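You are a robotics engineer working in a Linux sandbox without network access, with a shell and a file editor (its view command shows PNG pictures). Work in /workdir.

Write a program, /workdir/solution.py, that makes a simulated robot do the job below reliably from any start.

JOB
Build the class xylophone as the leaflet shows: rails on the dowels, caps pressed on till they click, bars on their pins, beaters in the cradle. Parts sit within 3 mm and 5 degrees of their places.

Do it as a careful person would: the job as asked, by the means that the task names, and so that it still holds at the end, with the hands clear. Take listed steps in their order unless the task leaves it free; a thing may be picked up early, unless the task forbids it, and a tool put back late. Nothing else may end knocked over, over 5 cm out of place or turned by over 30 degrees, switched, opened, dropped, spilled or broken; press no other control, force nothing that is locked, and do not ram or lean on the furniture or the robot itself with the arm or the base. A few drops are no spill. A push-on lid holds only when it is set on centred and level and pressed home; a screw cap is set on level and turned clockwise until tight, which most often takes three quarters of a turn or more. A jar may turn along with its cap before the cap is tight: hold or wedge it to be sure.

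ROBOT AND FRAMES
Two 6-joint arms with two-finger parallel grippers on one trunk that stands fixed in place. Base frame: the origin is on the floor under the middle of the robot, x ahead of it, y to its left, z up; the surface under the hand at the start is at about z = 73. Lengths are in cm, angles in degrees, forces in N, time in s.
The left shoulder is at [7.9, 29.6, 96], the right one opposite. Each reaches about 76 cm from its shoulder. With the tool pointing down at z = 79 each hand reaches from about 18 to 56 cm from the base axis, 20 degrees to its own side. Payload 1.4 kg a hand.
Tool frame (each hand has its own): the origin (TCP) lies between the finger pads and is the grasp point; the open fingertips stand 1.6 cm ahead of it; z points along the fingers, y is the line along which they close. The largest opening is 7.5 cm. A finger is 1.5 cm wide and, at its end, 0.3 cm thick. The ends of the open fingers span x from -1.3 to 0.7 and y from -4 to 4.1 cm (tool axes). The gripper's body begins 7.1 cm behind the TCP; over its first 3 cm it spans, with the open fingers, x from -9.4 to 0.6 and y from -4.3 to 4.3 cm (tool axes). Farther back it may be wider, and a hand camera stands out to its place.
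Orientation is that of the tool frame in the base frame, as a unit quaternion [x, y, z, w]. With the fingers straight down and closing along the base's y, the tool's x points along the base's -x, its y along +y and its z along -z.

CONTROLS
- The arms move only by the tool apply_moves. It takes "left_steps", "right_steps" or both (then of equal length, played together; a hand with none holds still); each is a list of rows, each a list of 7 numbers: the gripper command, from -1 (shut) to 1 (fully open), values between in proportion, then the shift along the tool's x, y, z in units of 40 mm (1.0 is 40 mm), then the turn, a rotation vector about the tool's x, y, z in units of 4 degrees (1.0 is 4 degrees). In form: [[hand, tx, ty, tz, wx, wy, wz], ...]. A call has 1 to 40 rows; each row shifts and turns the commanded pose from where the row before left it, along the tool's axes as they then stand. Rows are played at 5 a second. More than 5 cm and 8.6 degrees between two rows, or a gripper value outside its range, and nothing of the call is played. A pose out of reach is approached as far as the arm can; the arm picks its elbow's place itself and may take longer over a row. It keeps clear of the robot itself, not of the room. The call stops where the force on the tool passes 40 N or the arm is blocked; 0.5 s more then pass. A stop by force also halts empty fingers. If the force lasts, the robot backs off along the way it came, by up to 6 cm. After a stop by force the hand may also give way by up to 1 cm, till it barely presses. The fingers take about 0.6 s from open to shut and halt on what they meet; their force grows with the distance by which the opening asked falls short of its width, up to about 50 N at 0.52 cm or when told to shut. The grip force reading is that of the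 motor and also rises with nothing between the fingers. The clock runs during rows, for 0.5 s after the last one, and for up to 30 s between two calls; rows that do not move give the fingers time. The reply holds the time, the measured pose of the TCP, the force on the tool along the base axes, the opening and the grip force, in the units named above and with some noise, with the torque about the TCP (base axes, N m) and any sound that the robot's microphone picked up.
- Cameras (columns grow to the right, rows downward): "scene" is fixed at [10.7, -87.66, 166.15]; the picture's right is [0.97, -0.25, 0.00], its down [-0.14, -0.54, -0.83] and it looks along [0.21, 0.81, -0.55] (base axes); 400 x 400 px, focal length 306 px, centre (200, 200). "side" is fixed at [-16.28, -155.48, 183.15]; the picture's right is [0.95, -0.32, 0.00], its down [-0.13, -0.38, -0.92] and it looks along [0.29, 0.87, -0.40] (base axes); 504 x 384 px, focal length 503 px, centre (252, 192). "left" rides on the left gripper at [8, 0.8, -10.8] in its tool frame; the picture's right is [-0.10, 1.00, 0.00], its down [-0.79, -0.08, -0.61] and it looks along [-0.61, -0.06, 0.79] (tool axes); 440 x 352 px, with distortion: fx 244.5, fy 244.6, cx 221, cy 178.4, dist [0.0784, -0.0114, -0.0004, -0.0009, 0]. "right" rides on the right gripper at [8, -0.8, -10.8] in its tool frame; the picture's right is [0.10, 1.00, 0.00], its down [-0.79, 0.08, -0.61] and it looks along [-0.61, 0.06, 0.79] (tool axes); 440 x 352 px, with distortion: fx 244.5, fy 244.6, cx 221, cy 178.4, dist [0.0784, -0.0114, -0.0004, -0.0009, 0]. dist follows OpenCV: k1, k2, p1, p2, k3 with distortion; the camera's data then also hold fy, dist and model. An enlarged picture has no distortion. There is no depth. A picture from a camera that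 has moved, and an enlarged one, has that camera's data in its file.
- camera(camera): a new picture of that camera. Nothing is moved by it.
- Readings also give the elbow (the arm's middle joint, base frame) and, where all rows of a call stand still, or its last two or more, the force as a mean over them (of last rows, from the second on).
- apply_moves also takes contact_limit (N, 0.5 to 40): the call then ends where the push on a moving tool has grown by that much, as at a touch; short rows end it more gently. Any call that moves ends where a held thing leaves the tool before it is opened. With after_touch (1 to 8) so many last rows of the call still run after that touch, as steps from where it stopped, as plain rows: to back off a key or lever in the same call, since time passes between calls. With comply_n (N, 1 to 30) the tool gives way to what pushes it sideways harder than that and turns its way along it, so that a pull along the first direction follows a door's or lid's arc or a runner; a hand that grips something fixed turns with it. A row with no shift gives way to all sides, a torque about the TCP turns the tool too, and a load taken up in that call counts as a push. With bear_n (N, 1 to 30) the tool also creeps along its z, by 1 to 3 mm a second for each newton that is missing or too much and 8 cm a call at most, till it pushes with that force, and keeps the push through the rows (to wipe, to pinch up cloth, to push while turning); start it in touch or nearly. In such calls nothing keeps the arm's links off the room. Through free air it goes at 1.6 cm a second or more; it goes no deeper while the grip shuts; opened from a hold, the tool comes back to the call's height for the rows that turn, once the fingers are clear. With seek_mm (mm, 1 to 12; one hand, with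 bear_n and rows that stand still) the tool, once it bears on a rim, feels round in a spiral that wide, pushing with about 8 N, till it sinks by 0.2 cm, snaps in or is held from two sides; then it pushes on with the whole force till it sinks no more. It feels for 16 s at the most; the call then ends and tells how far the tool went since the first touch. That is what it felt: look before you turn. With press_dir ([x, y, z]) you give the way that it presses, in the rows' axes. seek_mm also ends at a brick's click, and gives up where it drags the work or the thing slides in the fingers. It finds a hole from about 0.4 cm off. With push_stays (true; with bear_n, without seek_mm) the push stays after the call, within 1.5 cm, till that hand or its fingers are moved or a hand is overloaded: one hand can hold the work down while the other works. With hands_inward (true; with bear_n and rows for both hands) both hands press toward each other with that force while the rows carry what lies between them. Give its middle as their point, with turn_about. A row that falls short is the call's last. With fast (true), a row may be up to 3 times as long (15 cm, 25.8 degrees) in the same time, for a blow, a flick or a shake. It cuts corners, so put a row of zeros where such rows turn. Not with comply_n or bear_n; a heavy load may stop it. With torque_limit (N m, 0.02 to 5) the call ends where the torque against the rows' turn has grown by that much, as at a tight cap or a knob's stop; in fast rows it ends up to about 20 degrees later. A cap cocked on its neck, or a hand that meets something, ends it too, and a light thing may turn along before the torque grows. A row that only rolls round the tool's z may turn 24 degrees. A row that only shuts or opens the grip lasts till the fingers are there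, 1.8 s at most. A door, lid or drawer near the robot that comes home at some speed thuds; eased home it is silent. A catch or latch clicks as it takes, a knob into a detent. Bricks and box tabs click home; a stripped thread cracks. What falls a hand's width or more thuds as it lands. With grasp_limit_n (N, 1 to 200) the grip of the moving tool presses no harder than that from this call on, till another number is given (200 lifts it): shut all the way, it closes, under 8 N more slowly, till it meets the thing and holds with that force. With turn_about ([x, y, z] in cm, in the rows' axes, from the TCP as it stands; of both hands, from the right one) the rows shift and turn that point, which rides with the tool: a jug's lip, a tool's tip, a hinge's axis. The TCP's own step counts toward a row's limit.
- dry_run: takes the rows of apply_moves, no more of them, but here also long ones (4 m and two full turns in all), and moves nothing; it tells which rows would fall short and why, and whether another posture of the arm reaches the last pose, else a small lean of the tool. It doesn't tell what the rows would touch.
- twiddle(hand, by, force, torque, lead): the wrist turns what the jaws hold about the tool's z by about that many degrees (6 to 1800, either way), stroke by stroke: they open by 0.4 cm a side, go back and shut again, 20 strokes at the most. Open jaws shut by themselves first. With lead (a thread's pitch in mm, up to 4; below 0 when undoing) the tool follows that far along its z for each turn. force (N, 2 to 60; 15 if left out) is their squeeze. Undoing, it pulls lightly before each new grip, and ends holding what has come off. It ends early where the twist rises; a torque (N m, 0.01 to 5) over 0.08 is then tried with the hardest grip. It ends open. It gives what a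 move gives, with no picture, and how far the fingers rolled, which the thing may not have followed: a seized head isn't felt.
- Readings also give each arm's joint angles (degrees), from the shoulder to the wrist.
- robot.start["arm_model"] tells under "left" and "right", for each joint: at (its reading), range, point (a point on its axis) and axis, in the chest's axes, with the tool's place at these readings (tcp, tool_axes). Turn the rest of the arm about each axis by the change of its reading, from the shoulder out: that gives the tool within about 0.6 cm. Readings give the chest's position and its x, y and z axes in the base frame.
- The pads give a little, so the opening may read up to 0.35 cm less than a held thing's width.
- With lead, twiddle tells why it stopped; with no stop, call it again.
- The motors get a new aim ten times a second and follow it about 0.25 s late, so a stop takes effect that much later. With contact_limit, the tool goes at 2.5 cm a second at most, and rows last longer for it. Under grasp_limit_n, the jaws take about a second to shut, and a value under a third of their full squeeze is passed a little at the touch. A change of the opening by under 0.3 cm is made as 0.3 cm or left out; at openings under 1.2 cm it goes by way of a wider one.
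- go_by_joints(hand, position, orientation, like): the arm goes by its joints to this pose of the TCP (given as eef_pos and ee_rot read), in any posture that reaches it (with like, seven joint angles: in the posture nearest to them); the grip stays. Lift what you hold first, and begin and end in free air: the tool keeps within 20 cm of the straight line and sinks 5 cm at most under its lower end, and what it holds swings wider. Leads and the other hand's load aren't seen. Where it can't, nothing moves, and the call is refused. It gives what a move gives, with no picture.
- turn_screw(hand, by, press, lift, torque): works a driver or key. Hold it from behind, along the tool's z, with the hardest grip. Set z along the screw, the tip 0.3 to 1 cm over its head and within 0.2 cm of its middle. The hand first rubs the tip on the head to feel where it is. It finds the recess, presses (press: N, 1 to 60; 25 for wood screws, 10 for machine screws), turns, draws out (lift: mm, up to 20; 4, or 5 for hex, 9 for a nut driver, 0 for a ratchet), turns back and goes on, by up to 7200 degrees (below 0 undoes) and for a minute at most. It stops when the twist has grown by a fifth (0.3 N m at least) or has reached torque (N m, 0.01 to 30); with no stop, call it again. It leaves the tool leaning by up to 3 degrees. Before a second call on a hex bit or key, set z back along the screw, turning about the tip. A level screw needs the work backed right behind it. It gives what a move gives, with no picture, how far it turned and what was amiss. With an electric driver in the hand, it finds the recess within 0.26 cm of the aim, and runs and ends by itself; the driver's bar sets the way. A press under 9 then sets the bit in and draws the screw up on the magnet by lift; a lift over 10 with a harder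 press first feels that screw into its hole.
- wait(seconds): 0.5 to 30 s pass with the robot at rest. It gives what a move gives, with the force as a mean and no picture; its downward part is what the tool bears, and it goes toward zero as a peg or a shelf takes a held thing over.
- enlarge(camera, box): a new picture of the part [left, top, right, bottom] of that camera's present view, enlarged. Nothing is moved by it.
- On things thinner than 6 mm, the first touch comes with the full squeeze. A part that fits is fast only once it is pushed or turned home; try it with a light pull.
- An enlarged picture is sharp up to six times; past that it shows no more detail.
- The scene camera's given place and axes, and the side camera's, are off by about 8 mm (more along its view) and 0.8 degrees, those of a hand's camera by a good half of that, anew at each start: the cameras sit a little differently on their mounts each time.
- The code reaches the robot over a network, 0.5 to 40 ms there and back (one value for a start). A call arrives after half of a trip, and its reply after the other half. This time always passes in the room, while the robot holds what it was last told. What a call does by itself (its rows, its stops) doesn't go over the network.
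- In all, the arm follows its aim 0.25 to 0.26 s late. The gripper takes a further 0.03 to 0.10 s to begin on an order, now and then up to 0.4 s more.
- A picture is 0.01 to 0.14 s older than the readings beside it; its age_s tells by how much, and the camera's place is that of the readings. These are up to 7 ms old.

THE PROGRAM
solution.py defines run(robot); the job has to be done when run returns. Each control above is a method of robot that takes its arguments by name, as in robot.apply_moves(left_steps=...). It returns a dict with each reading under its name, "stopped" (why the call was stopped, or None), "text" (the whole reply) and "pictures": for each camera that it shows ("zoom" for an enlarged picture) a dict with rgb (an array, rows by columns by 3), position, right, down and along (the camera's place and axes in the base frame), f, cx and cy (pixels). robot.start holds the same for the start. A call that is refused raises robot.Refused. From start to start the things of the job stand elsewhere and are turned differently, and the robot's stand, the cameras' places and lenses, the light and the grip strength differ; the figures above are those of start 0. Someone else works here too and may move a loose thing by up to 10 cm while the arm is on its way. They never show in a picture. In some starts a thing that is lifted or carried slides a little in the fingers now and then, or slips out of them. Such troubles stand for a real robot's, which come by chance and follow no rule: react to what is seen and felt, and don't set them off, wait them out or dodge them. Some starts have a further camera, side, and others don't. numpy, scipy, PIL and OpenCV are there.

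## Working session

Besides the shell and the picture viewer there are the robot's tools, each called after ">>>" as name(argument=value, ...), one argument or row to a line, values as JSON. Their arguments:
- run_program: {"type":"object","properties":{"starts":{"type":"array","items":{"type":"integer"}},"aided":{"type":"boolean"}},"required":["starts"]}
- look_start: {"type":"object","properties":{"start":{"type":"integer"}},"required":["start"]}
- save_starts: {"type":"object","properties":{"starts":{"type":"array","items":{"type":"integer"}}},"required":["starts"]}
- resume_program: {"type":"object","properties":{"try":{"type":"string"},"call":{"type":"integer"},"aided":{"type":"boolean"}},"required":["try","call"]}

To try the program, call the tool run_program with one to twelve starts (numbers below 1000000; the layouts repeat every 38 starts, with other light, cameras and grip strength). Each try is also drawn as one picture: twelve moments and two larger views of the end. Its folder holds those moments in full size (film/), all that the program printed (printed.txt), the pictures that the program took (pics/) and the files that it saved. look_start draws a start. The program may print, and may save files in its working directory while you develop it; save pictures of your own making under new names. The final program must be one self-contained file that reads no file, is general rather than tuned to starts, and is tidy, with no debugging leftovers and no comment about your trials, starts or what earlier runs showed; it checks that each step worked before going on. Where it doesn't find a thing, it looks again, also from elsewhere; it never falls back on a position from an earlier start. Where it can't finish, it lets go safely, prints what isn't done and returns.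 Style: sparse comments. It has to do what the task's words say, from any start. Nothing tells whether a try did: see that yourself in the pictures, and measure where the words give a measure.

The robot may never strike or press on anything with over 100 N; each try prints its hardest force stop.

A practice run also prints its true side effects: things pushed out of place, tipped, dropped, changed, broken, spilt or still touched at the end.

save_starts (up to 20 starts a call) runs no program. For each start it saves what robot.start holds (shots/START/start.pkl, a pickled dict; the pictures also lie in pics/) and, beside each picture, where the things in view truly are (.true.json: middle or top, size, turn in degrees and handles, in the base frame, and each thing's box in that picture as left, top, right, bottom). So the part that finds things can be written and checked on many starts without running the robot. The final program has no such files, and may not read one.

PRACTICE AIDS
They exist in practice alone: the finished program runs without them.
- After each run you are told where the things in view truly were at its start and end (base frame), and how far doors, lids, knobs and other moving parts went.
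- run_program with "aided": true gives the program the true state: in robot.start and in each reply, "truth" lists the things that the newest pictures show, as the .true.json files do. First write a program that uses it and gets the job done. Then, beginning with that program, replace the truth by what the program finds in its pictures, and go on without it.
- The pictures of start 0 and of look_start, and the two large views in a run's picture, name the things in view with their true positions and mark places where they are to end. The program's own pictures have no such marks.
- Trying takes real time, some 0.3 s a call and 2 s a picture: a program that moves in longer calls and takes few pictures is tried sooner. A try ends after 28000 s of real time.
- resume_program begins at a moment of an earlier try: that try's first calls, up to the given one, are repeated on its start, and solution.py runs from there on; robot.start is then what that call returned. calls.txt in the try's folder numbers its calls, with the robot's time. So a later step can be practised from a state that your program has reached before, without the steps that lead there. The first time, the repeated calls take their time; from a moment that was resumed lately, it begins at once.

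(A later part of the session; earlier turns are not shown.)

```bash
cd /workdir && cat src/g_eyes.py
```

```text
# ---------------------------------------------------------------- looking

class Eyes:
    """Keeps the arms' calibrations and the parts' poses up to date from the hands' cameras.

    vain lists the kinds of parts and the spots at which one seemed to lie, but didn't from close by.
    """

    def __init__(self, kit):
        self.kit, self.vain = kit, []

    def disprove(self, part):
        if part.T is not None:
            part.lose()
        self.vain.append((part.kind, part.last))

    def hand(self, arm, T, held=True):
        scene = [(hand_shade(round(arm.gap, 1)), T), ([PLATE], T @ inv(arm.T) @ arm.cal.base(arm.cal.x))]
        return scene + [(arm.holds.shape, T @ inv(arm.grip))] if held and arm.holds else scene

    def find_camera(self, arm):
        """Finds how the camera sits on the hand, from the open fingertips in its picture."""
        gap, here = round(arm.gap, 1), np.eye(4)
        pic = arm.photo(apply(arm.T, Z * 0.5), 2.4)
        match = Match([pic], arm.mount, [(fingertips(gap), here)], [], arm.mount[:3, 3], spread(0.45, 0.4),
                      [(hand_shade(gap, False), here)])
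        return match.share, inv(match.moved(here)) @ arm.mount

    def find_box(self, arm):
        """Looks for the box's brown from above and sets the arm's calibration roughly by it; tells whether it is seen."""
        pic, camera = arm.photo(), arm.T @ arm.eye
        x, y = np.mgrid[10:90:0.5, -60:60:0.5]
        P = apply(inv(camera), np.dstack([x, y, np.full_like(x, TABLE + 3.5)]))
        uv, free = pic.project(P), render(pic, camera, self.hand(arm, arm.T))[0] != "hand"
        seen = pic.inside(uv) & (P[..., 2] > 5) & (sample(ndimage.minimum_filter(free, 15).astype(np.float32), uv) > 0.5)
        light, red, yellow = np.moveaxis(sample(pic.tones, uv), -1, 0)
        bright = seen & (light >= np.percentile(light[seen], 70))
        light, red, yellow = (a - np.median(a[bright]) for a in (light, red, yellow))
        brown = (light < -0.3) & (red > 0.12) & (red < 0.75) & (yellow > 0)
        evidence = np.where(brown, 1, np.where(light < -0.3, -0.3, -1)).astype(np.float32) * seen
        best, grid = (300, None), np.dstack([*np.mgrid[-22:22.1:0.5, -22:22.1:0.5], np.zeros((89, 89))])
        for yaw in np.arange(-30, 31, 5) * DEG:
            outside = (np.abs(grid @ rot(Z * yaw))[..., :2] - (10.8, 16.75)).max(-1)
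            kernel = np.where(outside < 0, 1, -0.7 * (outside < 2.5)).astype(np.float32)
            score = cv2.filter2D(evidence, -1, kernel, borderType=cv2.BORDER_CONSTANT) / 4 - 60 * abs(yaw)
            k = np.unravel_index(score.argmax(), score.shape)
            if score[k] > best[0]:
                best = score[k], flat(x[k], y[k], TABLE + BOARD_THICKNESS, yaw)
        box = best[1]
        if box is None:
            return False
        if self.kit.T is None:
            self.kit.T = pose(box[:3, 3])
        H = np.eye(6)
        H[:3, 3:] = np.cross(box[:3, 3] - arm.T[:3, 3], np.eye(3))
        H = H[[0, 1, 5]] / np.array([[1.5], [1.5], [5 * DEG]])
        arm.cal.learn(arm.q, self.kit.T @ inv(box) @ arm.T, H.T @ H)
        return self.find_arm(arm, [pic])

    def find_arm(self, arm, pics):
        """Finds where the tool truly is, from the box, the board and the fitted parts in its pictures.

        The farther that is from where it should be, the more edges have to speak for it.
        """
        best = None
        for extra in (spread(0.08, 0.2), spread(0.6, 2)):
            T, cov = arm.T, 2 * arm.cal.doubt(arm.q) + extra
            for _ in range(3):
                match = Match(pics, T @ arm.eye, self.kit.landmarks(), self.hand(arm, T), T[:3, 3], cov,
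                              self.kit.others(arm.holds))
                T, cov = inv(match.moved(np.eye(4))) @ T, spread(0.3, 1)
                if np.linalg.norm(match.shift * (1, 1, 1, 20, 20, 20)) < 0.6 or match.count < 80:
                    break
            surprise = arm.cal.surprise(arm.q, T, match.info)
            if match.share > 0.5 and match.count > min(25 + 4 * surprise, 130) and (not best or match.count > 1.15 * best[0]):
                best = match.count, T, match.info
                if match.share > 0.7:
                    break
        if best:
            arm.cal.learn(arm.q, *best[1:])
        return bool(best)

    def look(self, arm, point=None, zoom=2.5):
        arm.settle()
        pics = [arm.photo()] + ([] if point is None else [arm.photo(point, zoom)])
        self.find_arm(arm, pics)
        return pics

    def match(self, arm, pics, part, T, cov):
        """The part's pose near T that suits the pictures best, and the share of its outline seen there."""
        held = part is arm.holds
        others = self.kit.landmarks() + self.kit.others(part, arm.holds) + self.hand(arm, arm.T, not held)
        pivot = apply(arm.T, Z * PAD) if held else apply(T, part.mark)
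        match = Match(pics, arm.T @ arm.eye, [(part.shape, T)], others, pivot, cov)
        if part.rolls is not None:
            axis = T[:3, :3] @ part.rolls
            match.shift[3:] -= (match.shift[3:] @ axis) * axis
        return match.moved(T), match.share * (match.count >= 10)

    def patches(self, arm, pic, part):
        """Patches of the part's colour that nothing known explains, each as points just over the ground there."""
        camera = arm.T @ arm.eye
        expected, ground = render(pic, camera, self.kit.obstacles(part) + self.hand(arm, arm.T))
        rays = pic.rays(np.indices(pic.size).T.astype(float)) @ camera[:3, :3].T
        reach = (ground + 0.8 - camera[2, 3]) / np.minimum(rays[..., 2], -0.01)
        size, mask = np.maximum(reach, 1) * (rays @ camera[:3, 2]) / pic.f, likeness(pic, expected, part.colour)
        free = ~ndimage.binary_dilation(np.isin(expected, part.shades + ["hand"]), iterations=3)
        if part.kind == "cap":
            mask = blobs(pic.rgb, 0.85 / size) & free
        else:
            mask = ndimage.binary_closing((mask > 0) & free, iterations=2)
        if part.kind == "rail":
            mask |= (likeness(pic, expected, "wood") > 0) & ndimage.binary_erosion(expected == "table", iterations=3) & free
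        elif part.kind != "cap":
            core = ndimage.distance_transform_edt(ndimage.binary_fill_holes(mask)) * size > (0.7 if part.kind == "beater" else 0.35)
            mask &= ndimage.distance_transform_edt(~core) * size < 0.8 if core.any() else False
        labels, count = ndimage.label(mask)
        for pixels in sorted((labels == k + 1 for k in range(count)), key=lambda pixels: -pixels.sum()):
            level = np.percentile(np.where(expected == "paper", self.kit.T[2, 3], ground)[pixels], 80) + 0.8
            P = camera[:3, 3] + rays[pixels] * (level - camera[2, 3]) / rays[pixels][:, 2:]
            if len(P) > 3 and np.isin(expected[pixels], ("", "paper")).mean() < 0.5 and max(16, self.kit.T[0, 3] - 28) < P[:, 0].mean() < 85:
                yield P

    def hunt(self, arm, pic, part, P):
        """Poses at which the part would show as the patch P, the likeliest first. Each stance breeds its own."""
        middle, (variances, axes), length = P.mean(0), np.linalg.eigh(np.cov(P[:, :2].T)), part.patch[0]
        across, along = np.sqrt(12 * np.maximum(variances, 0))
        if across > 1.5 * part.patch[1] + 1 or along > 1.3 * length + 1 or along < 0.25 * length * (part.kind != "cap"):
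            return []
        camera, rng = arm.T @ arm.eye, np.random.default_rng(0)
        contour = Contour(pic, camera, part, self.kit.obstacles(part) + self.hand(arm, arm.T))
        relief = Relief(self.kit.obstacles(part))
        sight, tips = middle - camera[:3, 3], np.array([tip for _, tip in part.stances])
        starts = flat(*middle, np.arctan2(axes[1, 1], axes[0, 1])) @ np.array([T for T, _ in part.stances])
        scale = np.c_[np.tile((0.3 + max(length - along, 0) / 2.5, 0.3, 1.5), (len(tips), 1)), tips * DEG][:, None]
        genes, groups = rng.normal(size=(len(tips), 400, 6)), np.arange(len(tips))[:, None]
        for size in 0.35 * 0.8 ** np.arange(12):
            d = (genes * scale).reshape(-1, 6)
            poses = np.repeat(starts, genes.shape[1], 0)
            poses[:, :3, 3] += d[:, :2] @ np.c_[axes[:, ::-1].T, (0, 0)] + d[:, 2:3] * unit(sight)
            poses[:, :3, :3] = Rotation.from_euler("z", d[:, 5:]).as_matrix() @ poses[:, :3, :3] @ Rotation.from_euler("xy", d[:, 3:5]).as_matrix()
            poses = poses @ pose(-part.mark)
            scores = contour.scores(poses, round(max(max(0.7 * size, 0.04) * pic.f / np.linalg.norm(sight), 1)))
            scores -= part.unsteady(relief, poses)
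            order = np.argsort(-scores.reshape(len(tips), -1))[:, :12]
            best, picks = genes[groups, order], rng.integers(12, size=(3, 130))
            mixed = best[:, picks[0] // 2] + 0.6 * (best[:, picks[1]] - best[:, picks[2]])
            genes = np.hstack([best, mixed + 0.5 * size * rng.normal(size=mixed.shape)])
        found = poses.reshape(len(tips), -1, 4, 4)[groups, order][:, 0]
        best = scores.reshape(len(tips), -1).max(1) + 0.04 * ~tips[:, :2].any(1)
        order = [k for k in np.argsort(-best)[:3] if best[k] > best.max() - 0.08]
        return [(part.unrolled(found[k]), best[k]) for k in dict.fromkeys([0] + order) if best[k] > max(best.max() - 0.25, 0.25)]

    def faced(self, arm, pics, part, T):
        """T, or for a bar T turned over: as its letters or their lack show, else as it was thought to lie."""
        if part.kind not in BARS:
            return T
        if part.T is not None and T[:3, 2] @ part.T[:3, 2] < -0.5:
            T = part.about(T, X * np.pi)
        back, prints = inv(arm.T @ arm.eye), []
        toward = unit(inv(back @ T)[:3, 3] - part.mark)[2]
        scene = [(solids, back @ P) for solids, P in self.kit.obstacles(part) + self.hand(arm, arm.T)]
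        letter = np.c_[np.mgrid[-0.62:0.62:9j, -0.62:0.62:9j].reshape(2, -1).T, np.full(81, BAR_TOP * (toward > 0))]
        for end in (1, -1) * bool(abs(toward) > 0.3):
            P = apply(back @ T, letter + X * end * (part.patch[0] / 2 - 1.35))
            if (cast(scene, unit(P))[0] > np.linalg.norm(P, axis=1) - 0.3).all():
                for pic in [pic for pic in pics if pic.inside(pic.project(P), 2).all()][-1:]:
                    seen = np.log(sample(pic.rgb, pic.project(P)[None])[0] + 14.0)
                    prints.append(np.ptp(np.percentile(seen, (10, 90), 0), axis=0).max() * (1.5 if part.kind == "pink" else 1))
        wrong = prints and (max(prints) < 0.26 if toward > 0 else max(prints) > 0.42)
        return part.about(T, X * np.pi) if wrong else T

    def filled(self, arm, pic, part, T, reach):
        """For each pixel that should show the part's colour when it is at T, whether that colour is within reach."""
        camera, scene = arm.T @ arm.eye, self.kit.obstacles(part) + self.hand(arm, arm.T)
        expected, heights = render(pic, camera, scene + [(part.shape, T)])
        own = np.isin(expected, part.shades) & (heights > render(pic, camera, scene)[1])
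        own &= ~ndimage.binary_dilation(expected == "hand", iterations=6)
        return ndimage.maximum_filter(likeness(pic, expected, part.colour), 2 * reach + 1)[own] > 0.3

    def plausible(self, arm, pic, part, T):
        """Whether most of the part, at T, is in the picture and clear of the hand, and a bar's colour fills it.

        A red bar on its edge may just as well be the felt of a rail that is still missing.
        """
        if part.kind == "red" and abs(T[2, 2]) < 0.9 and any(p.T is None for p in self.kit.parts if p.kind == "rail"):
            return False
        back = inv(arm.T @ arm.eye)
        P, hand = apply(back @ T, part.cloud), [(solids, back @ H) for solids, H in self.hand(arm, arm.T)]
        if np.mean(pic.inside(pic.project(P)) & (cast(hand, unit(P))[0] > np.linalg.norm(P, axis=1))) < 0.5:
            return False
        fill = self.filled(arm, pic, part, T, 1) if part.kind in BARS else [1]
        return sum(fill) > 0.75 * len(fill)

    def detect(self, arm, pics, part):
        """The part's likeliest pose anywhere in the first picture, and how well it is seen there."""
        best, most, eye = (None, 0), 0, (arm.T @ arm.eye)[:3, 3]
        patches = list(itertools.islice(self.patches(arm, pics[0], part), 4))
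        if part.T is not None:
            patches.sort(key=lambda P: np.linalg.norm(P.mean(0) - apply(part.T, part.mark)))
        for P in patches:
            for T in self.kit.rests(part, P.mean(0)):
                close = [pics[0], arm.photo(apply(T, part.mark), 4.5)]
                found, share = self.match(arm, close, part, T, spread((0.5, 0.2, 0.1), 0.3))
                if share > 0.65:
                    return found, 1
            close = [arm.photo(P.mean(0), 4.5)] if part.kind == "cap" else pics
            doubt = sum(0.15 for kind, spot in self.vain if kind == part.kind and np.linalg.norm(spot - P.mean(0)) < 2)
            for rough, score in self.hunt(arm, close[0], part, P):
                for T in self.kit.likely(part, rough, eye):
                    found, share = self.match(arm, close, part, T, part.doubt(T))
                    share -= doubt
                    worth = share + (2 if part.kind == "cap" else 0.5) * score + 0.18 * part.level(T)
                    if worth > most and self.plausible(arm, pics[0], part, found):
                        sure = share + 0.15 if part.kind == "cap" else max(share, 0.45 * share + 0.55 * score)
                        best, most = (self.faced(arm, close, part, found), sure), worth
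            if best[1] > 0.8:
                break
        return best

    def gone(self, arm, pic, part):
        """Whether the picture plainly shows the part's spot, with neither its colour nor its outline."""
        camera, mark = arm.T @ arm.eye, apply(part.T, part.mark)
        if not pic.inside(pic.project(apply(inv(camera), mark)), 10) or unit(mark - camera[:3, 3])[2] > -0.6:
            return False
        fill = self.filled(arm, pic, part, part.T, 3)
        if len(fill) < 100 or fill.mean() > 0.4:
            return False
        return self.match(arm, [pic], part, part.T, part.doubt(part.T))[1] < 0.5

    def scan(self, arm, pics, least=0.78):
        """Forgets the loose parts that have gone from their spots, and looks for all whose poses are unknown."""
        parts, absent = [p for p in self.kit.parts if not p.fitted and p is not arm.holds], set()
        for part in parts:
            if part.T is not None and self.gone(arm, pics[0], part):
                part.lose()
        for part in parts:
            if part.T is None and part.kind not in absent:
                T, sure = self.detect(arm, pics, part)
                if sure > least:
                    part.T = T
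                else:
                    part.hint = max(part.hint, (sure, T), key=lambda hint: hint[0])
                    absent.add(part.kind)

    def see_lying(self, arm, part, around=False):
        """Looks at a part where it is thought to lie, and with around at the others too; tells whether it is seen."""
        pics = self.look(arm, apply(part.T, part.mark))
        T, share = self.match(arm, pics, part, part.T, part.doubt(part.T))
        if share < 0.75 or around and not part.upright(T):
            other, sure = self.detect(arm, pics, part)
            near = sure and np.linalg.norm(apply(other, part.cloud) - apply(T, part.mark), axis=1).min() < 1.6
            if sure > min(max(share + 0.1, 0.65), 0.8) and (near or share < 0.55):
                T, share = other, sure
        elif around:
            T = self.faced(arm, pics, part, T)
        if share > 0.5:
            part.T = min(T @ part.turns, key=lambda T: np.linalg.norm(diff(T, part.T)[3:]))
        if around:
            self.scan(arm, pics)
        return share > 0.5 and part.T is not None

    def see_held(self, arm, target):
        """Looks at how the part sits between the fingers, and at its target; tells whether it is held."""
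        part, point = arm.holds, apply(arm.T, Z * PAD)
        if part.kind == "rail":
            point = min(apply(target, part.keys + Z * 2), key=lambda key: np.linalg.norm(key - point))
        pics, held = self.look(arm, point), arm.T @ inv(arm.grip)
        T, share = self.match(arm, pics, part, held, spread((0.08, 0.06, 0.08), (0.7, 1.2, 0.7), arm.T))
        if share < 0.8:
            slide = spread((0.6, 0.1, 0.6), (2, 12, 2), arm.T)
            other, better = self.match(arm, pics, part, self.match(arm, pics, part, held, slide)[0], 0.2 * slide)
            if better > share + (0.3 if part.kind == "beater" else 0.1):
                T, share = other, better
        if share > 0.5:
            arm.grip = inv(T) @ arm.T
        return share > 0.5
```

```bash
cd /workdir && ls; ls runs 2>/dev/null | tail -5; cat dev/build.py; cat dev/ed.py; cat dev/lg.sh
```

```text
dev
pics
runs
shots
solution.py
src
start0
tmp
030_start310
030_start313
030_start326
030_start355
030_start393
import sys,glob
src=''.join(open(f).read() for f in sorted(glob.glob('/workdir/src/*.py')))
for t in sys.argv[1:]: src+='\n\n'+open('/workdir/dev/%s.py'%t).read()
compile(src,'solution.py','exec')
open('/workdir/solution.py','w').write(src);print(len(src.splitlines()),'lines')
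def path(f): return '/workdir/'+(f if '.' in f else 'src/%s.py'%f)
def sub(f,a,b,n=1):
    f=path(f);s=open(f).read();assert a in s,(f,a);open(f,'w').write(s.replace(a,b) if n==0 else s.replace(a,b,n))
def between(f,a,b,new):
    f=path(f);s=open(f).read();i=s.index(a);j=s.index(b,i) if b else len(s);open(f,'w').write(s[:i]+new+s[j:])
#!/bin/bash
# lg.sh run from to [all]
f=$(ls -d /workdir/runs/$1*/ | head -1)log.txt
if [ -z "$4" ]; then awk -F'[][ ]' -v a=$2 -v b=$3 '$2>=a&&$2<=b' $f | grep -v "step z" | cut -c1-190; else awk -F'[][ ]' -v a=$2 -v b=$3 '$2>=a&&$2<=b' $f | cut -c1-220; fi
```

```bash
cd /workdir && for r in runs/030_* runs/029_*; do echo "== $r: $(grep -c TROUBLE $r/log.txt) $(grep -i 'trouble' $r/log.txt | cut -c1-110 | head -5 | tr '\n' ';')"; done; sed -n 1,200p dev/dbg.py | head -120
```

```text
== runs/030_start306: 4 [238 282] TROUBLE stopped in row 5 (right hand): the arm was blocked; the commanded pose is now the measured o;[558 644] TROUBLE stopped in row 5 (right hand): the held thing left the tool; the commanded pose is now the m;[811 929] TROUBLE the beater has moved;[819 937] TROUBLE the beater has moved;
== runs/030_start310: 1 [164 262] TROUBLE stopped in row 5 (left hand): the held thing left the tool; the commanded pose is now the me;
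== runs/030_start313: 4 [337 402] TROUBLE the red bar has moved;[953 1080] TROUBLE the beater isn't seated;[961 1090] TROUBLE the beater isn't where it was;[984 1119] TROUBLE the beater isn't where it was;
== runs/030_start326: 1 [865 932] TROUBLE the beater isn't seated;
== runs/030_start355: 2 [272 450] TROUBLE the fingers don't get down around the rail;[1087 1325] TROUBLE the beater isn't seated;
== runs/030_start393: 2 [280 462] TROUBLE the fingers don't get down around the rail;[1054 1306] TROUBLE the beater isn't seated;
== runs/029_start304: 2 [154 190] TROUBLE the rail has moved;[162 199] TROUBLE the rail has moved;
== runs/029_start305: 7 [245 302] TROUBLE stopped in row 5 (right hand): the arm was blocked; the commanded pose is now the measured o;[299 378] TROUBLE the cap isn't where it was;[321 413] TROUBLE the cap isn't where it was;[353 463] TROUBLE the cap isn't where it was;[716 863] TROUBLE the fingers don't get down around the blue bar;
== runs/029_start309: 2 [72 102] TROUBLE stopped in row 5 (left hand): the held thing left the tool; the commanded pose is now the mea;[450 510] TROUBLE the fingers don't get down around the red bar;
== runs/029_start315: 5 [263 312] TROUBLE the fingers don't get down around the cap;[768 837] TROUBLE the beater has moved;[776 845] TROUBLE the beater has moved;[849 927] TROUBLE the beater isn't seen between the fingers;[906 996] TROUBLE the beater isn't seated;
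== runs/029_start317: 3 [146 252] TROUBLE the rail has moved;[164 272] TROUBLE the fingers didn't close on the rail;[381 610] TROUBLE the rail can't be taken where it lies;
== runs/029_start320: 5 [222 296] TROUBLE stopped in row 5 (left hand): the arm was blocked; the commanded pose is now the measured on;[282 383] TROUBLE the cap has moved;[341 453] TROUBLE the cap has moved;[886 1003] TROUBLE the fingers don't get down around the beater;[981 1101] TROUBLE the beater isn't seated;
== runs/029_start323: 1 [184 226] TROUBLE the cap has slid in the fingers;
== runs/029_start328: 3 [143 180] TROUBLE stopped in row 26 (left hand): the held thing left the tool; the commanded pose is now the m;[467 549] TROUBLE the fingers don't get down around the red bar;[817 906] TROUBLE the pink bar has moved;
== runs/029_start331: 2 [360 461] TROUBLE stopped in row 1 (left hand): the held thing left the tool; the commanded pose is now the me;[900 1066] TROUBLE the fingers don't get down around the pink bar;
== runs/029_start332: 0 
== runs/029_start333: 3 [322 419] TROUBLE the cap has moved;[428 530] TROUBLE stopped in row 1 (left hand): the held thing left the tool; the commanded pose is now the me;[894 1023] TROUBLE the beater isn't seen between the fingers;
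== runs/029_start338: 3 [247 262] TROUBLE stopped in row 5 (right hand): the arm was blocked; the commanded pose is now the measured o;[294 316] TROUBLE stopped in row 5 (right hand): the arm was blocked; the commanded pose is now the measured o;[912 975] TROUBLE the beater isn't seen between the fingers;
import pickle,time,traceback,os
np.set_printoptions(precision=2,suppress=True,linewidth=200)
SN=open('snaps.pkl','wb');LOG=open('log.txt','w');STATE=dict(t=0,n=0,calls=0,truth={},last=[]);SAVE=[]
def log(*a):
    print('[%d %.0f]'%(STATE['calls'],STATE['t']),*a,file=LOG,flush=True)
class Spy:
    def __init__(s,r): s.r=r;s.start=r.start;s.Refused=r.Refused;s.take(r.start)
    def take(s,r):
        STATE['t']=r.get('time',STATE['t'])
        if r.get('truth'): STATE['last']=r['truth']
        odd={k:v for k,v in r.items() if not k.startswith(('left_','right_','chest','time','text','pictures','truth','arm_model')) and 'times; it has' not in k and 'joints allow' not in k and 'head pan' not in k and not(k=='stopped' and v is None)}
        odd.pop('stops so far',0)
        if odd: log('   REPLY',odd)
    def __getattr__(s,n):
        f=getattr(s.r,n)
        def g(**k):
            STATE['calls']+=1;r=f(**k);s.take(r);return r
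        return g
def d6(d): return '%s %s'%(d[:3],d[3:]/DEG)
def overlay(pic,C,group,others,im=None,col=(0,255,0)):
    im=np.ascontiguousarray(pic.rgb[:,:,::-1]).copy() if im is None else im
    V=inv(C);P,n,st=outline(pic,[(a,V@T) for a,T in group],[(a,V@T) for a,T in others],5)
    for (u,v),k in zip(pic.project(P),st.any(1)): cv2.circle(im,(int(u*8+.5),int(v*8+.5)),4,col if k else (255,255,0),-1,cv2.LINE_AA,3)
    return im
def tr(part,T):
    """truth minus estimate of the part's middle"""
    lo=np.min([s.low for s in part.shape],0);hi=np.max([s.high for s in part.shape],0);c=apply(T,(lo+hi)/2)
    ts=[t for t in STATE['last'] if part.kind in t['name'].split()]
    if not ts: return ''
    t=min(ts,key=lambda t:np.linalg.norm(np.array(t['centre'])-c))
    return 'truth-est %s yaw %.0f/%.1f tilt %s'%(np.array(t['centre'])-c,t['yaw'],yaw_of(T)/DEG,t['tilt'])
def wrapm(cls,name):
    def deco(f):
        old=getattr(cls,name)
        setattr(cls,name,lambda s,*a,**k:f(old,s,*a,**k))
    return deco
_Match=Match
class Match(_Match):
    def __init__(s,*a):
        _Match.__init__(s,*a);STATE['match']=s
@wrapm(Eyes,'find_arm')
def _(old,s,arm,pics):
    snap=pickle.dumps(dict(truth=STATE['last'],call=STATE['calls'],side=arm.side,cal=(arm.cal.x,arm.cal.P),q=arm.q,eye=arm.eye,gap=arm.gap,grip=arm.grip,holds=s.kit.parts.index(arm.holds) if arm.holds else None,kit=s.kit.T,parts=[(p.T,p.fitted) for p in s.kit.parts],pics=[(p.f,p.centre,p.read[:3,3]) for p in pics]));SN.write(snap);SN.flush()
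    T=arm.T;ok=old(s,arm,pics);m=STATE['match']
    log('  reg',arm.hand[0],'OK' if ok else 'FAIL','%.2f/%d'%(m.share,m.count),d6(diff(arm.T,T)),'sd',np.sqrt(np.diag(arm.cal.doubt(arm.q)))[:3]);STATE['pics']=pics
    if not ok: shot(s,arm,pics,None,None,'regfail')
    return ok
def shot(s,arm,pics,part,T,tag):
    ims=[]
    for p in pics:
        im=overlay(p,arm.T@arm.eye,s.kit.landmarks(),s.hand(arm,arm.T)+s.kit.others(arm.holds))
        if part: im=overlay(p,arm.T@arm.eye,[(part.shape,T)],s.kit.landmarks()+s.kit.others(part,arm.holds)+s.hand(arm,arm.T,False),im,(255,0,255))
        ims.append(im)
    im=np.hstack(ims);n='%04d_%s'%(STATE['calls'],tag);cv2.putText(im,n,(4,345),0,.5,(0,255,255),1);cv2.imwrite('v'+n+'.jpg',im)
@wrapm(Eyes,'see_lying')
def _(old,s,arm,part,*a,**k):
    T=part.T;STATE['shares']=[];ok=old(s,arm,part,*a,**k);F=T if part.T is None else part.T
    log('  see lying',part.kind,'%d'%ok,STATE['shares'][:1],STATE.pop('det',''),d6(diff(F,T)),'box',apply(inv(s.kit.T),F[:3,3]),'tilt %.1f'%(np.arccos(min(1,F[2,2]))/DEG),tr(part,F));shot(s,arm,STATE['pics'],part,F,'lying_'+part.kind)
    return ok
@wrapm(Eyes,'see_held')
def _(old,s,arm,tg):
    G=arm.grip;part=arm.holds;STATE['shares']=[];ok=old(s,arm,tg);F=arm.T@inv(arm.grip)
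    log('  see held',part.kind,'%d'%ok,STATE['shares'],d6(diff(F,arm.T@inv(G))),'box',apply(inv(s.kit.T),F[:3,3]),'tilt %.1f'%(np.arccos(min(1,F[2,2]))/DEG));shot(s,arm,STATE['pics'],part,F,'held_'+part.kind)
    return ok
STATE['shares']=[]
@wrapm(Eyes,'match')
def _(old,s,*a):
    r=old(s,*a);STATE['shares'].append(round(float(r[1]),2));return r
@wrapm(Eyes,'detect')
def _(old,s,arm,pics,part):
    T,sure=old(s,arm,pics,part)
    if sure>.55:
        log('  detect',part.kind,'%.2f'%sure,'box',apply(inv(s.kit.T),T[:3,3]),'up',T[2,:3],tr(part,T))
        if STATE.get('looks',0)>=6: shot(s,arm,pics[:1],part,T,'det_'+part.kind)
    return T,sure
@wrapm(Arm,'step')
def _(old,s,goal,*a):
    q=s.q;old(s,goal,*a);log('     step z %.2f'%s.T[2,3],d6(diff(s.T,goal)),'F',s.force.round(0),'| aim',(s.aim-q)/DEG,'went',(s.q-q)/DEG)
@wrapm(Arm,'bear')
def _(old,s,f,*a):
    old(s,f,*a);log('     bear',f,s.T[:3,3],'F',s.force,'gap',s.gap,'CLICK' if s.clicked else '')
@wrapm(Arm,'fingers')
def _(old,s,o):
    old(s,o);log('  fingers %.2f -> %.2f'%(o,s.gap))
@wrapm(Job,'choose')
def _(old,s,*a):
    t0=time.process_time();part,m=old(s,*a)
    T=part.T@m.grip.pose;log('PICK',part.kind,m.arm.hand,'at',part.T[:3,3],'up',part.T[2,:3],'pitch %.0f yaw %.0f cost %.1f open %.1f+%.1f'%(np.arcsin(-T[2,0])/DEG,np.arctan2(-T[0,1],T[1,1])/DEG,m.cost,m.grip.width,m.grip.spares.sum()),'to',m.target[:3,3],'up',m.target[2,:3],'cpu %.0f'%(time.process_time()-t0));return part,m
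@wrapm(Job,'put_on')
def _(old,s,arm,T):
    log('PUT',arm.holds.kind,apply(inv(s.kit.T),T[:3,3]));return old(s,arm,T)
@wrapm(Job,'set_down')
def _(old,s,arm,T):
    log('SET',arm.holds.kind,apply(inv(s.kit.T),T[:3,3]));STATE['notes'].append('set%d'%(np.arccos(min(1,T[2,2]))/DEG+.5));return old(s,arm,T)
STATE['notes']=[]
def _ti(s,*a):
    Exception.__init__(s,*a);log('TROUBLE',*a);STATE['notes'].append('[%d %s]'%(STATE['calls'],str(a[0]).replace('the ','')[:46]))
Trouble.__init__=_ti
@wrapm(Job,'look_at')
def _(old,s,p,*a,**k):
    log('LOOK',apply(inv(s.kit.T),p),*a);old(s,p,*a,**k);STATE['looks']=STATE.get('looks',0)+1;log('   missing',[q.kind for q in s.kit.parts if q.T is None])
@wrapm(Part,'lose')
def _(old,s,*a):
    log('LOSE',s.kind);STATE['notes'].append('lose '+s.kind);old(s,*a)
@wrapm(Eyes,'find_camera')
def _(old,s,arm):
    r=old(s,arm);log('eye',arm.hand,'%.2f'%r[0],d6(diff(r[1],arm.mount)));return r
@wrapm(Job,'fit')
def _(old,s,kind,place):
    STATE['notes'].append(kind[:3]+'@%d'%STATE['calls']);return old(s,kind,place)
@wrapm(Job,'stays')
def _(old,s,part):
    log('STAYS?',part.kind);r=old(s,part)
    if not r: STATE['notes'].append('OFF '+part.kind)
    return r
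@wrapm(Job,'build')
def _(old,s):
    try: old(s)
    except Trouble: raise
    except Exception: print('CRASH',traceback.format_exc(-1)[-330:]);log(traceback.format_exc());raise
```

```bash
cd /workdir && dev/lg.sh 030_start326 850 900 | cut -c1-170; echo; dev/lg.sh 030_start355 1070 1100 | cut -c1-170
```

```text
[853 922]      bear [-0. -0. -3.] [37.17 -6.88 78.15] F [0.44 0.15 1.32] gap 0.95 
[854 924]      bear [-0. -0. -6.] [37.   -7.04 77.78] F [-0.42 -0.56  2.97] gap 0.95 
[859 926]   reg r OK 0.91/115 [ 0.01  0.05 -0.01] [ 0.05 -0.01  0.05] sd [0.02 0.05 0.02]
[859 926]   see held beater 1 [0.94] [ 0.   -0.01  0.03] [-0.   -0.    0.01] box [-9.12  0.11  2.9 ] tilt 9.7
[860 927]   fingers 1.45 -> 1.46
[862 931]   fingers 6.00 -> 5.96
[865 932]   reg r OK 0.74/202 [0.01 0.09 0.01] [-0.25 -0.1   0.09] sd [0.02 0.04 0.03]
[865 932]   see lying beater 1 [0.94]  [-0.06  0.11  0.31] [2.17 0.   0.06] box [-9.24  0.11  2.96] tilt 10.2 
[865 932] TROUBLE the beater isn't seated
[866 933]   fingers 6.46 -> 6.44
[867 936] PICK beater right at [36.76 -5.39 77.16] up [-0.04 -0.17  0.98] pitch 10 yaw 90 cost 0.6 open 1.1+1.5 to [36.82 -5.5  76.85] up [0. 0. 1.] cpu 0
[868 937]   fingers 2.60 -> 2.56
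[874 948]   reg r OK 0.72/179 [ 0.12 -0.12  0.02] [-0.05  0.08 -0.2 ] sd [0.02 0.03 0.03]
[874 948]   detect beater 0.79 box [-9.24  0.26  2.72] up [-0.  0.  1.] 
[874 948]   see lying beater 1 [0.79]  [0.05 0.13 0.1 ] [-0.22  0.01 -0.18] box [-9.18  0.24  3.06] tilt 10.2 
[882 955]   reg r OK 0.79/172 [0.01 0.02 0.05] [-0.03  0.07 -0.04] sd [0.02 0.02 0.02]
[882 955]   see lying beater 1 [0.8]  [-0.52 -0.02  0.1 ] [ 0.81 -0.1   2.96] box [-9.71  0.22  3.16] tilt 10.3 
[883 956]   fingers 0.00 -> 0.95
[884 958] PUT beater [-9.18  0.    2.65]
[889 962]   reg r OK 0.56/84 [-0.06  0.02  0.05] [-0.02  0.09  0.04] sd [0.03 0.02 0.03]
[889 962]   see held beater 1 [0.99] [ 0.19  0.01 -0.04] [-0.67 -0.02 -2.47] box [-9.46  0.15  5.44] tilt 0.9
[896 967]   reg r OK 0.70/130 [ 0.03 -0.03  0.  ] [-0.02  0.05  0.  ] sd [0.02 0.02 0.02]
[896 967]   see held beater 1 [0.98] [ 0.08  0.   -0.01] [-0.05  0.   -0.52] box [-9.21 -0.08  4.23] tilt 0.2

[1074 1315]   reg r OK 0.85/142 [ 0.03  0.01 -0.01] [0.02 0.02 0.02] sd [0.02 0.03 0.02]
[1074 1315]   see held beater 1 [1.0] [-0.01 -0.05 -0.06] [-1.68  0.    0.28] box [-9.18 -0.03  4.16] tilt 10.0
[1081 1319]   reg r OK 0.88/141 [ 0.    0.01 -0.  ] [-0.    0.04  0.04] sd [0.02 0.04 0.02]
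[1081 1319]   see held beater 1 [1.0] [-0.   -0.01 -0.01] [-0.25 -0.    0.  ] box [-9.11  0.    2.64] tilt 10.1
[1082 1321]   fingers 1.46 -> 1.46
[1084 1324]   fingers 6.00 -> 6.01
[1087 1325]   reg r OK 0.75/219 [ 0.02  0.04 -0.01] [-0.01 -0.    0.03] sd [0.02 0.03 0.03]
[1087 1325]   see lying beater 1 [0.98]  [-0.03  0.17  0.49] [2.03 0.   0.05] box [-9.21  0.17  3.14] tilt 10.2 
[1087 1325] TROUBLE the beater isn't seated
[1088 1326]   fingers 6.51 -> 6.51
[1089 1329] PICK beater right at [ 34.79 -12.33  77.34] up [-0.04 -0.17  0.98] pitch 10 yaw 90 cost 0.6 open 1.1+1.5 to [ 34.82 -12.5   76.85] up [0. 0. 1.] cpu 0
[1090 1330]   fingers 2.60 -> 2.60
[1096 1341]   reg r OK 0.71/186 [ 0.04  0.02 -0.02] [-0.    0.03 -0.03] sd [0.02 0.02 0.03]
[1096 1341]   detect beater 0.78 box [-9.2   0.07  2.73] up [-0.  0.  1.] 
[1096 1341]   see lying beater 1 [0.77]  [ 0.02 -0.12 -0.37] [-1.86  0.   -0.05] box [-9.19  0.05  2.76] tilt 10.0 
```

```bash
cd /workdir && grep -h "see lying beater" runs/030_*/log.txt runs/029_*/log.txt | grep -E "box \[ ?-?[0-9.]+ +-?(39|40)\." | sed 's/.*box//' | awk '{print}' | head -40; ls runs/030_start326 | grep -v "^v" | head -20
```

```text
 [ 0.22 40.21  1.9 ] tilt 0.1 
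 [ 0.2  40.19  1.96] tilt 0.2 
 [ 0.2  40.22  1.94] tilt 0.3 
 [ 0.16 40.25  1.88] tilt 0.3 
 [ 0.18 40.2   1.94] tilt 0.1 
 [ 0.18 40.18  1.96] tilt 0.1 
 [ 0.13 40.19  1.96] tilt 0.0 
 [ 0.06 40.15  2.01] tilt 0.1 
 [ 0.19 40.19  1.93] tilt 0.1 
 [ 0.23 40.2   1.95] tilt 0.1 
 [ 0.11 40.2   1.96] tilt 0.1 
 [ 0.11 40.2   1.96] tilt 0.1 
 [ 0.17 40.23  1.89] tilt 0.0 
 [ 0.16 40.29  1.9 ] tilt 0.1 
 [ 0.17 40.21  1.92] tilt 0.0 
 [ 0.19 40.21  1.92] tilt 0.1 
 [ 0.11 40.21  1.92] tilt 0.2 
 [ 0.11 40.21  1.92] tilt 0.2 
 [ 0.19 40.21  1.92] tilt 0.0 
 [ 0.17 40.16  1.95] tilt 0.1 
 [ 0.17 40.2   1.91] tilt 0.0 
 [ 0.21 40.18  1.93] tilt 0.2 
 [ 0.15 40.2   1.93] tilt 0.2 
 [ 0.15 40.2   1.93] tilt 0.2 
 [-0.09 40.27  1.9 ] tilt 0.1 
 [ 0.11 40.23  1.93] tilt 0.0 
 [ 0.11 40.23  1.93] tilt 0.0 
 [ 0.11 40.23  1.93] tilt 0.0 
 [ 0.12 40.18  2.  ] tilt 0.0 
 [ 0.13 40.18  2.  ] tilt 0.0 
 [ 0.09 40.22  1.93] tilt 0.2 
 [ 0.09 40.22  1.93] tilt 0.2 
 [ 0.04 40.25  1.93] tilt 0.1 
 [ 0.04 40.25  1.93] tilt 0.1 
 [ 0.12 40.22  1.95] tilt 0.1 
 [ 0.17 40.25  1.95] tilt 0.1 
 [ 0.07 40.22  1.89] tilt 0.1 
 [ 0.07 40.22  1.89] tilt 0.1 
calls.txt
film
film.png
joints.txt
log.txt
pics
printed.txt
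snaps.pkl
solution.py
```

```bash
cd /workdir && dev/lg.sh 030_start306 795 835 | cut -c1-170; echo; dev/lg.sh 029_start315 835 910 | cut -c1-170
```

```text
[795 915]   fingers 3.30 -> 3.29
[796 916]   fingers 2.60 -> 2.59
[801 921]   reg l OK 0.73/43 [-0.   -0.01 -0.01] [-0.01  0.01  0.  ] sd [0.05 0.03 0.05]
[801 921]   see lying beater 1 [0.87]  [ 0.03 -0.02  0.01] [ 0.    0.05 -0.03] box [ 0.22 40.21  1.9 ] tilt 0.1 
[811 929]   reg l FAIL 0.55/32 [0. 0. 0.] [0. 0. 0.] sd [0.06 0.09 0.05]
[811 929]   see lying beater 1 [0.59]  [ 0.11  1.09 -0.  ] [-0.01  0.   -6.2 ] box [ 0.32 41.3   1.9 ] tilt 0.1 
[811 929] TROUBLE the beater has moved
[812 930]   fingers 3.09 -> 3.11
[813 932] PICK beater left at [54.32 38.3  76.1 ] up [-0. -0.  1.] pitch 15 yaw -6 cost 0.7 open 1.1+1.5 to [48.02 -3.   76.85] up [0.   0.17 0.98] cpu 0
[814 934]   fingers 2.60 -> 2.59
[819 937]   reg l OK 0.69/47 [ 0.   -0.04 -0.02] [-0.02  0.02 -0.  ] sd [0.05 0.03 0.04]
[819 937]   see lying beater 1 [0.88]  [-0.13 -1.11  0.06] [0.03 0.17 6.12] box [ 0.2  40.19  1.96] tilt 0.2 
[819 937] TROUBLE the beater has moved
[820 938]   fingers 3.09 -> 3.11
[821 940] PICK beater left at [54.2  37.19 76.16] up [-0.  0.  1.] pitch 15 yaw -0 cost 0.7 open 1.1+1.5 to [48.02 -3.   76.85] up [0.   0.17 0.98] cpu 0
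[822 942]   fingers 2.60 -> 2.59
[827 945]   reg l OK 0.79/61 [ 0.02 -0.03  0.01] [-0.03 -0.02 -0.01] sd [0.05 0.03 0.04]
[827 945]   see lying beater 1 [0.91]  [ 0.    0.03 -0.02] [0.   0.02 0.2 ] box [ 0.2  40.22  1.94] tilt 0.3 
[835 951]   reg l OK 0.70/39 [-0.03 -0.   -0.05] [-0.13 -0.05  0.09] sd [0.05 0.02 0.04]
[835 951]   see lying beater 1 [0.87]  [-0.04  0.03 -0.06] [-0.    0.01 -0.04] box [ 0.16 40.25  1.88] tilt 0.3 

[841 911]   reg r FAIL 0.61/41 [0. 0. 0.] [0. 0. 0.] sd [0.06 0.09 0.05]
[841 911]   see lying beater 1 [0.85]  [ 0.04  0.   -0.  ] [ 0.    0.   -0.11] box [  0.27 -40.22   1.85] tilt 0.0 
[842 913]   fingers 0.00 -> 0.94
[843 914] PUT beater [-9.18  0.    2.65]
[849 927]   reg r FAIL 0.83/33 [0. 0. 0.] [0. 0. 0.] sd [0.09 0.09 0.06]
[849 927]   see held beater 0 [0.0, 0.0, 0.0] [0. 0. 0.] [0. 0. 0.] box [-9.35  0.09  5.46] tilt 20.3
[849 927] TROUBLE the beater isn't seen between the fingers
[850 928]   fingers 0.00 -> 0.94
[850 928] SET beater [-14.    -3.02   1.32]
[856 943]   reg r OK 0.72/160 [-0.02 -0.07 -0.01] [ 0.02 -0.08  0.05] sd [0.03 0.02 0.02]
[856 943]   see held beater 1 [0.65, 0.6, 0.69] [-0.    0.    0.02] [-0.14 -0.    0.12] box [-14.18  -2.95   5.64] tilt 1.9
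[861 948]   fingers 1.44 -> 1.45
[862 950] PICK beater right at [33.5  -3.52 75.52] up [0.03 0.   1.  ] pitch -0 yaw 90 cost 0.9 open 1.1+1.5 to [38.32 -0.5  76.85] up [ 0.   -0.34  0.94] cpu 0
[864 954]   fingers 2.60 -> 2.55
[868 955]   reg r OK 0.82/126 [-0.03  0.07 -0.05] [-0.02 -0.07  0.19] sd [0.03 0.03 0.03]
[868 955]   detect beater 0.80 box [-14.07  -3.09   1.07] up [0. 0. 1.] 
[868 955]   see lying beater 1 [0.62]  [-0.07 -0.07 -0.25] [-1.89  0.01 -0.31] box [-14.07  -3.09   1.07] tilt 0.0 
[876 962]   reg r OK 0.71/72 [ 0.03 -0.03  0.07] [-0.01  0.05 -0.14] sd [0.02 0.06 0.03]
[876 962]   see lying beater 1 [0.89]  [ 0.07  0.07 -0.  ] [ 0.05 -0.    0.01] box [-14.    -3.02   1.07] tilt 0.1 
[877 964]   fingers 0.00 -> 0.94
[878 965] PUT beater [-9.18  0.    2.65]
[884 979]   reg r OK 0.63/41 [ 0.16  0.07 -0.04] [ 0.09 -0.14  0.01] sd [0.03 0.04 0.03]
[884 979]   see held beater 1 [0.73, 0.73, 0.72] [-0.01  0.01  0.01] [0.22 0.   0.07] box [-9.11 -0.12  5.4 ] tilt 20.0
[890 983]   reg r OK 0.74/38 [0.04 0.01 0.  ] [-0.01  0.02 -0.01] sd [0.02 0.04 0.03]
[890 983]   see held beater 1 [0.62, 0.63, 0.63] [ 0. -0. -0.] [-0.01  0.   -0.07] box [-9.2  -0.08  4.06] tilt 20.6
[893 986]      bear [-0. -0. -3.] [38.75 -5.24 78.05] F [2.51 1.19 1.55] gap 0.94 
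[899 989]   reg r OK 0.91/95 [-0.01  0.05  0.03] [-0.   -0.05  0.1 ] sd [0.02 0.05 0.03]
[899 989]   see held beater 1 [0.99] [-0.    0.01 -0.06] [-0.34  0.   -0.04] box [-9.14  0.11  3.  ] tilt 20.5
[900 990]   fingers 1.44 -> 1.45
[903 995]   fingers 6.00 -> 6.00
[906 996]   reg r OK 0.71/189 [-0.01  0.08 -0.01] [ 0.1  -0.04  0.07] sd [0.03 0.03 0.03]
[906 996]   see lying beater 1 [0.95]  [0.12 0.09 0.35] [ 2.14  0.   -0.39] box [-9.06  0.09  3.  ] tilt 20.1 
[906 996] TROUBLE the beater isn't seated
[907 998]   fingers 6.50 -> 6.50
[908 1000] LOSE beater
[908 1000] LOOK [-9.06  0.09  0.  ] 19 0.72
```

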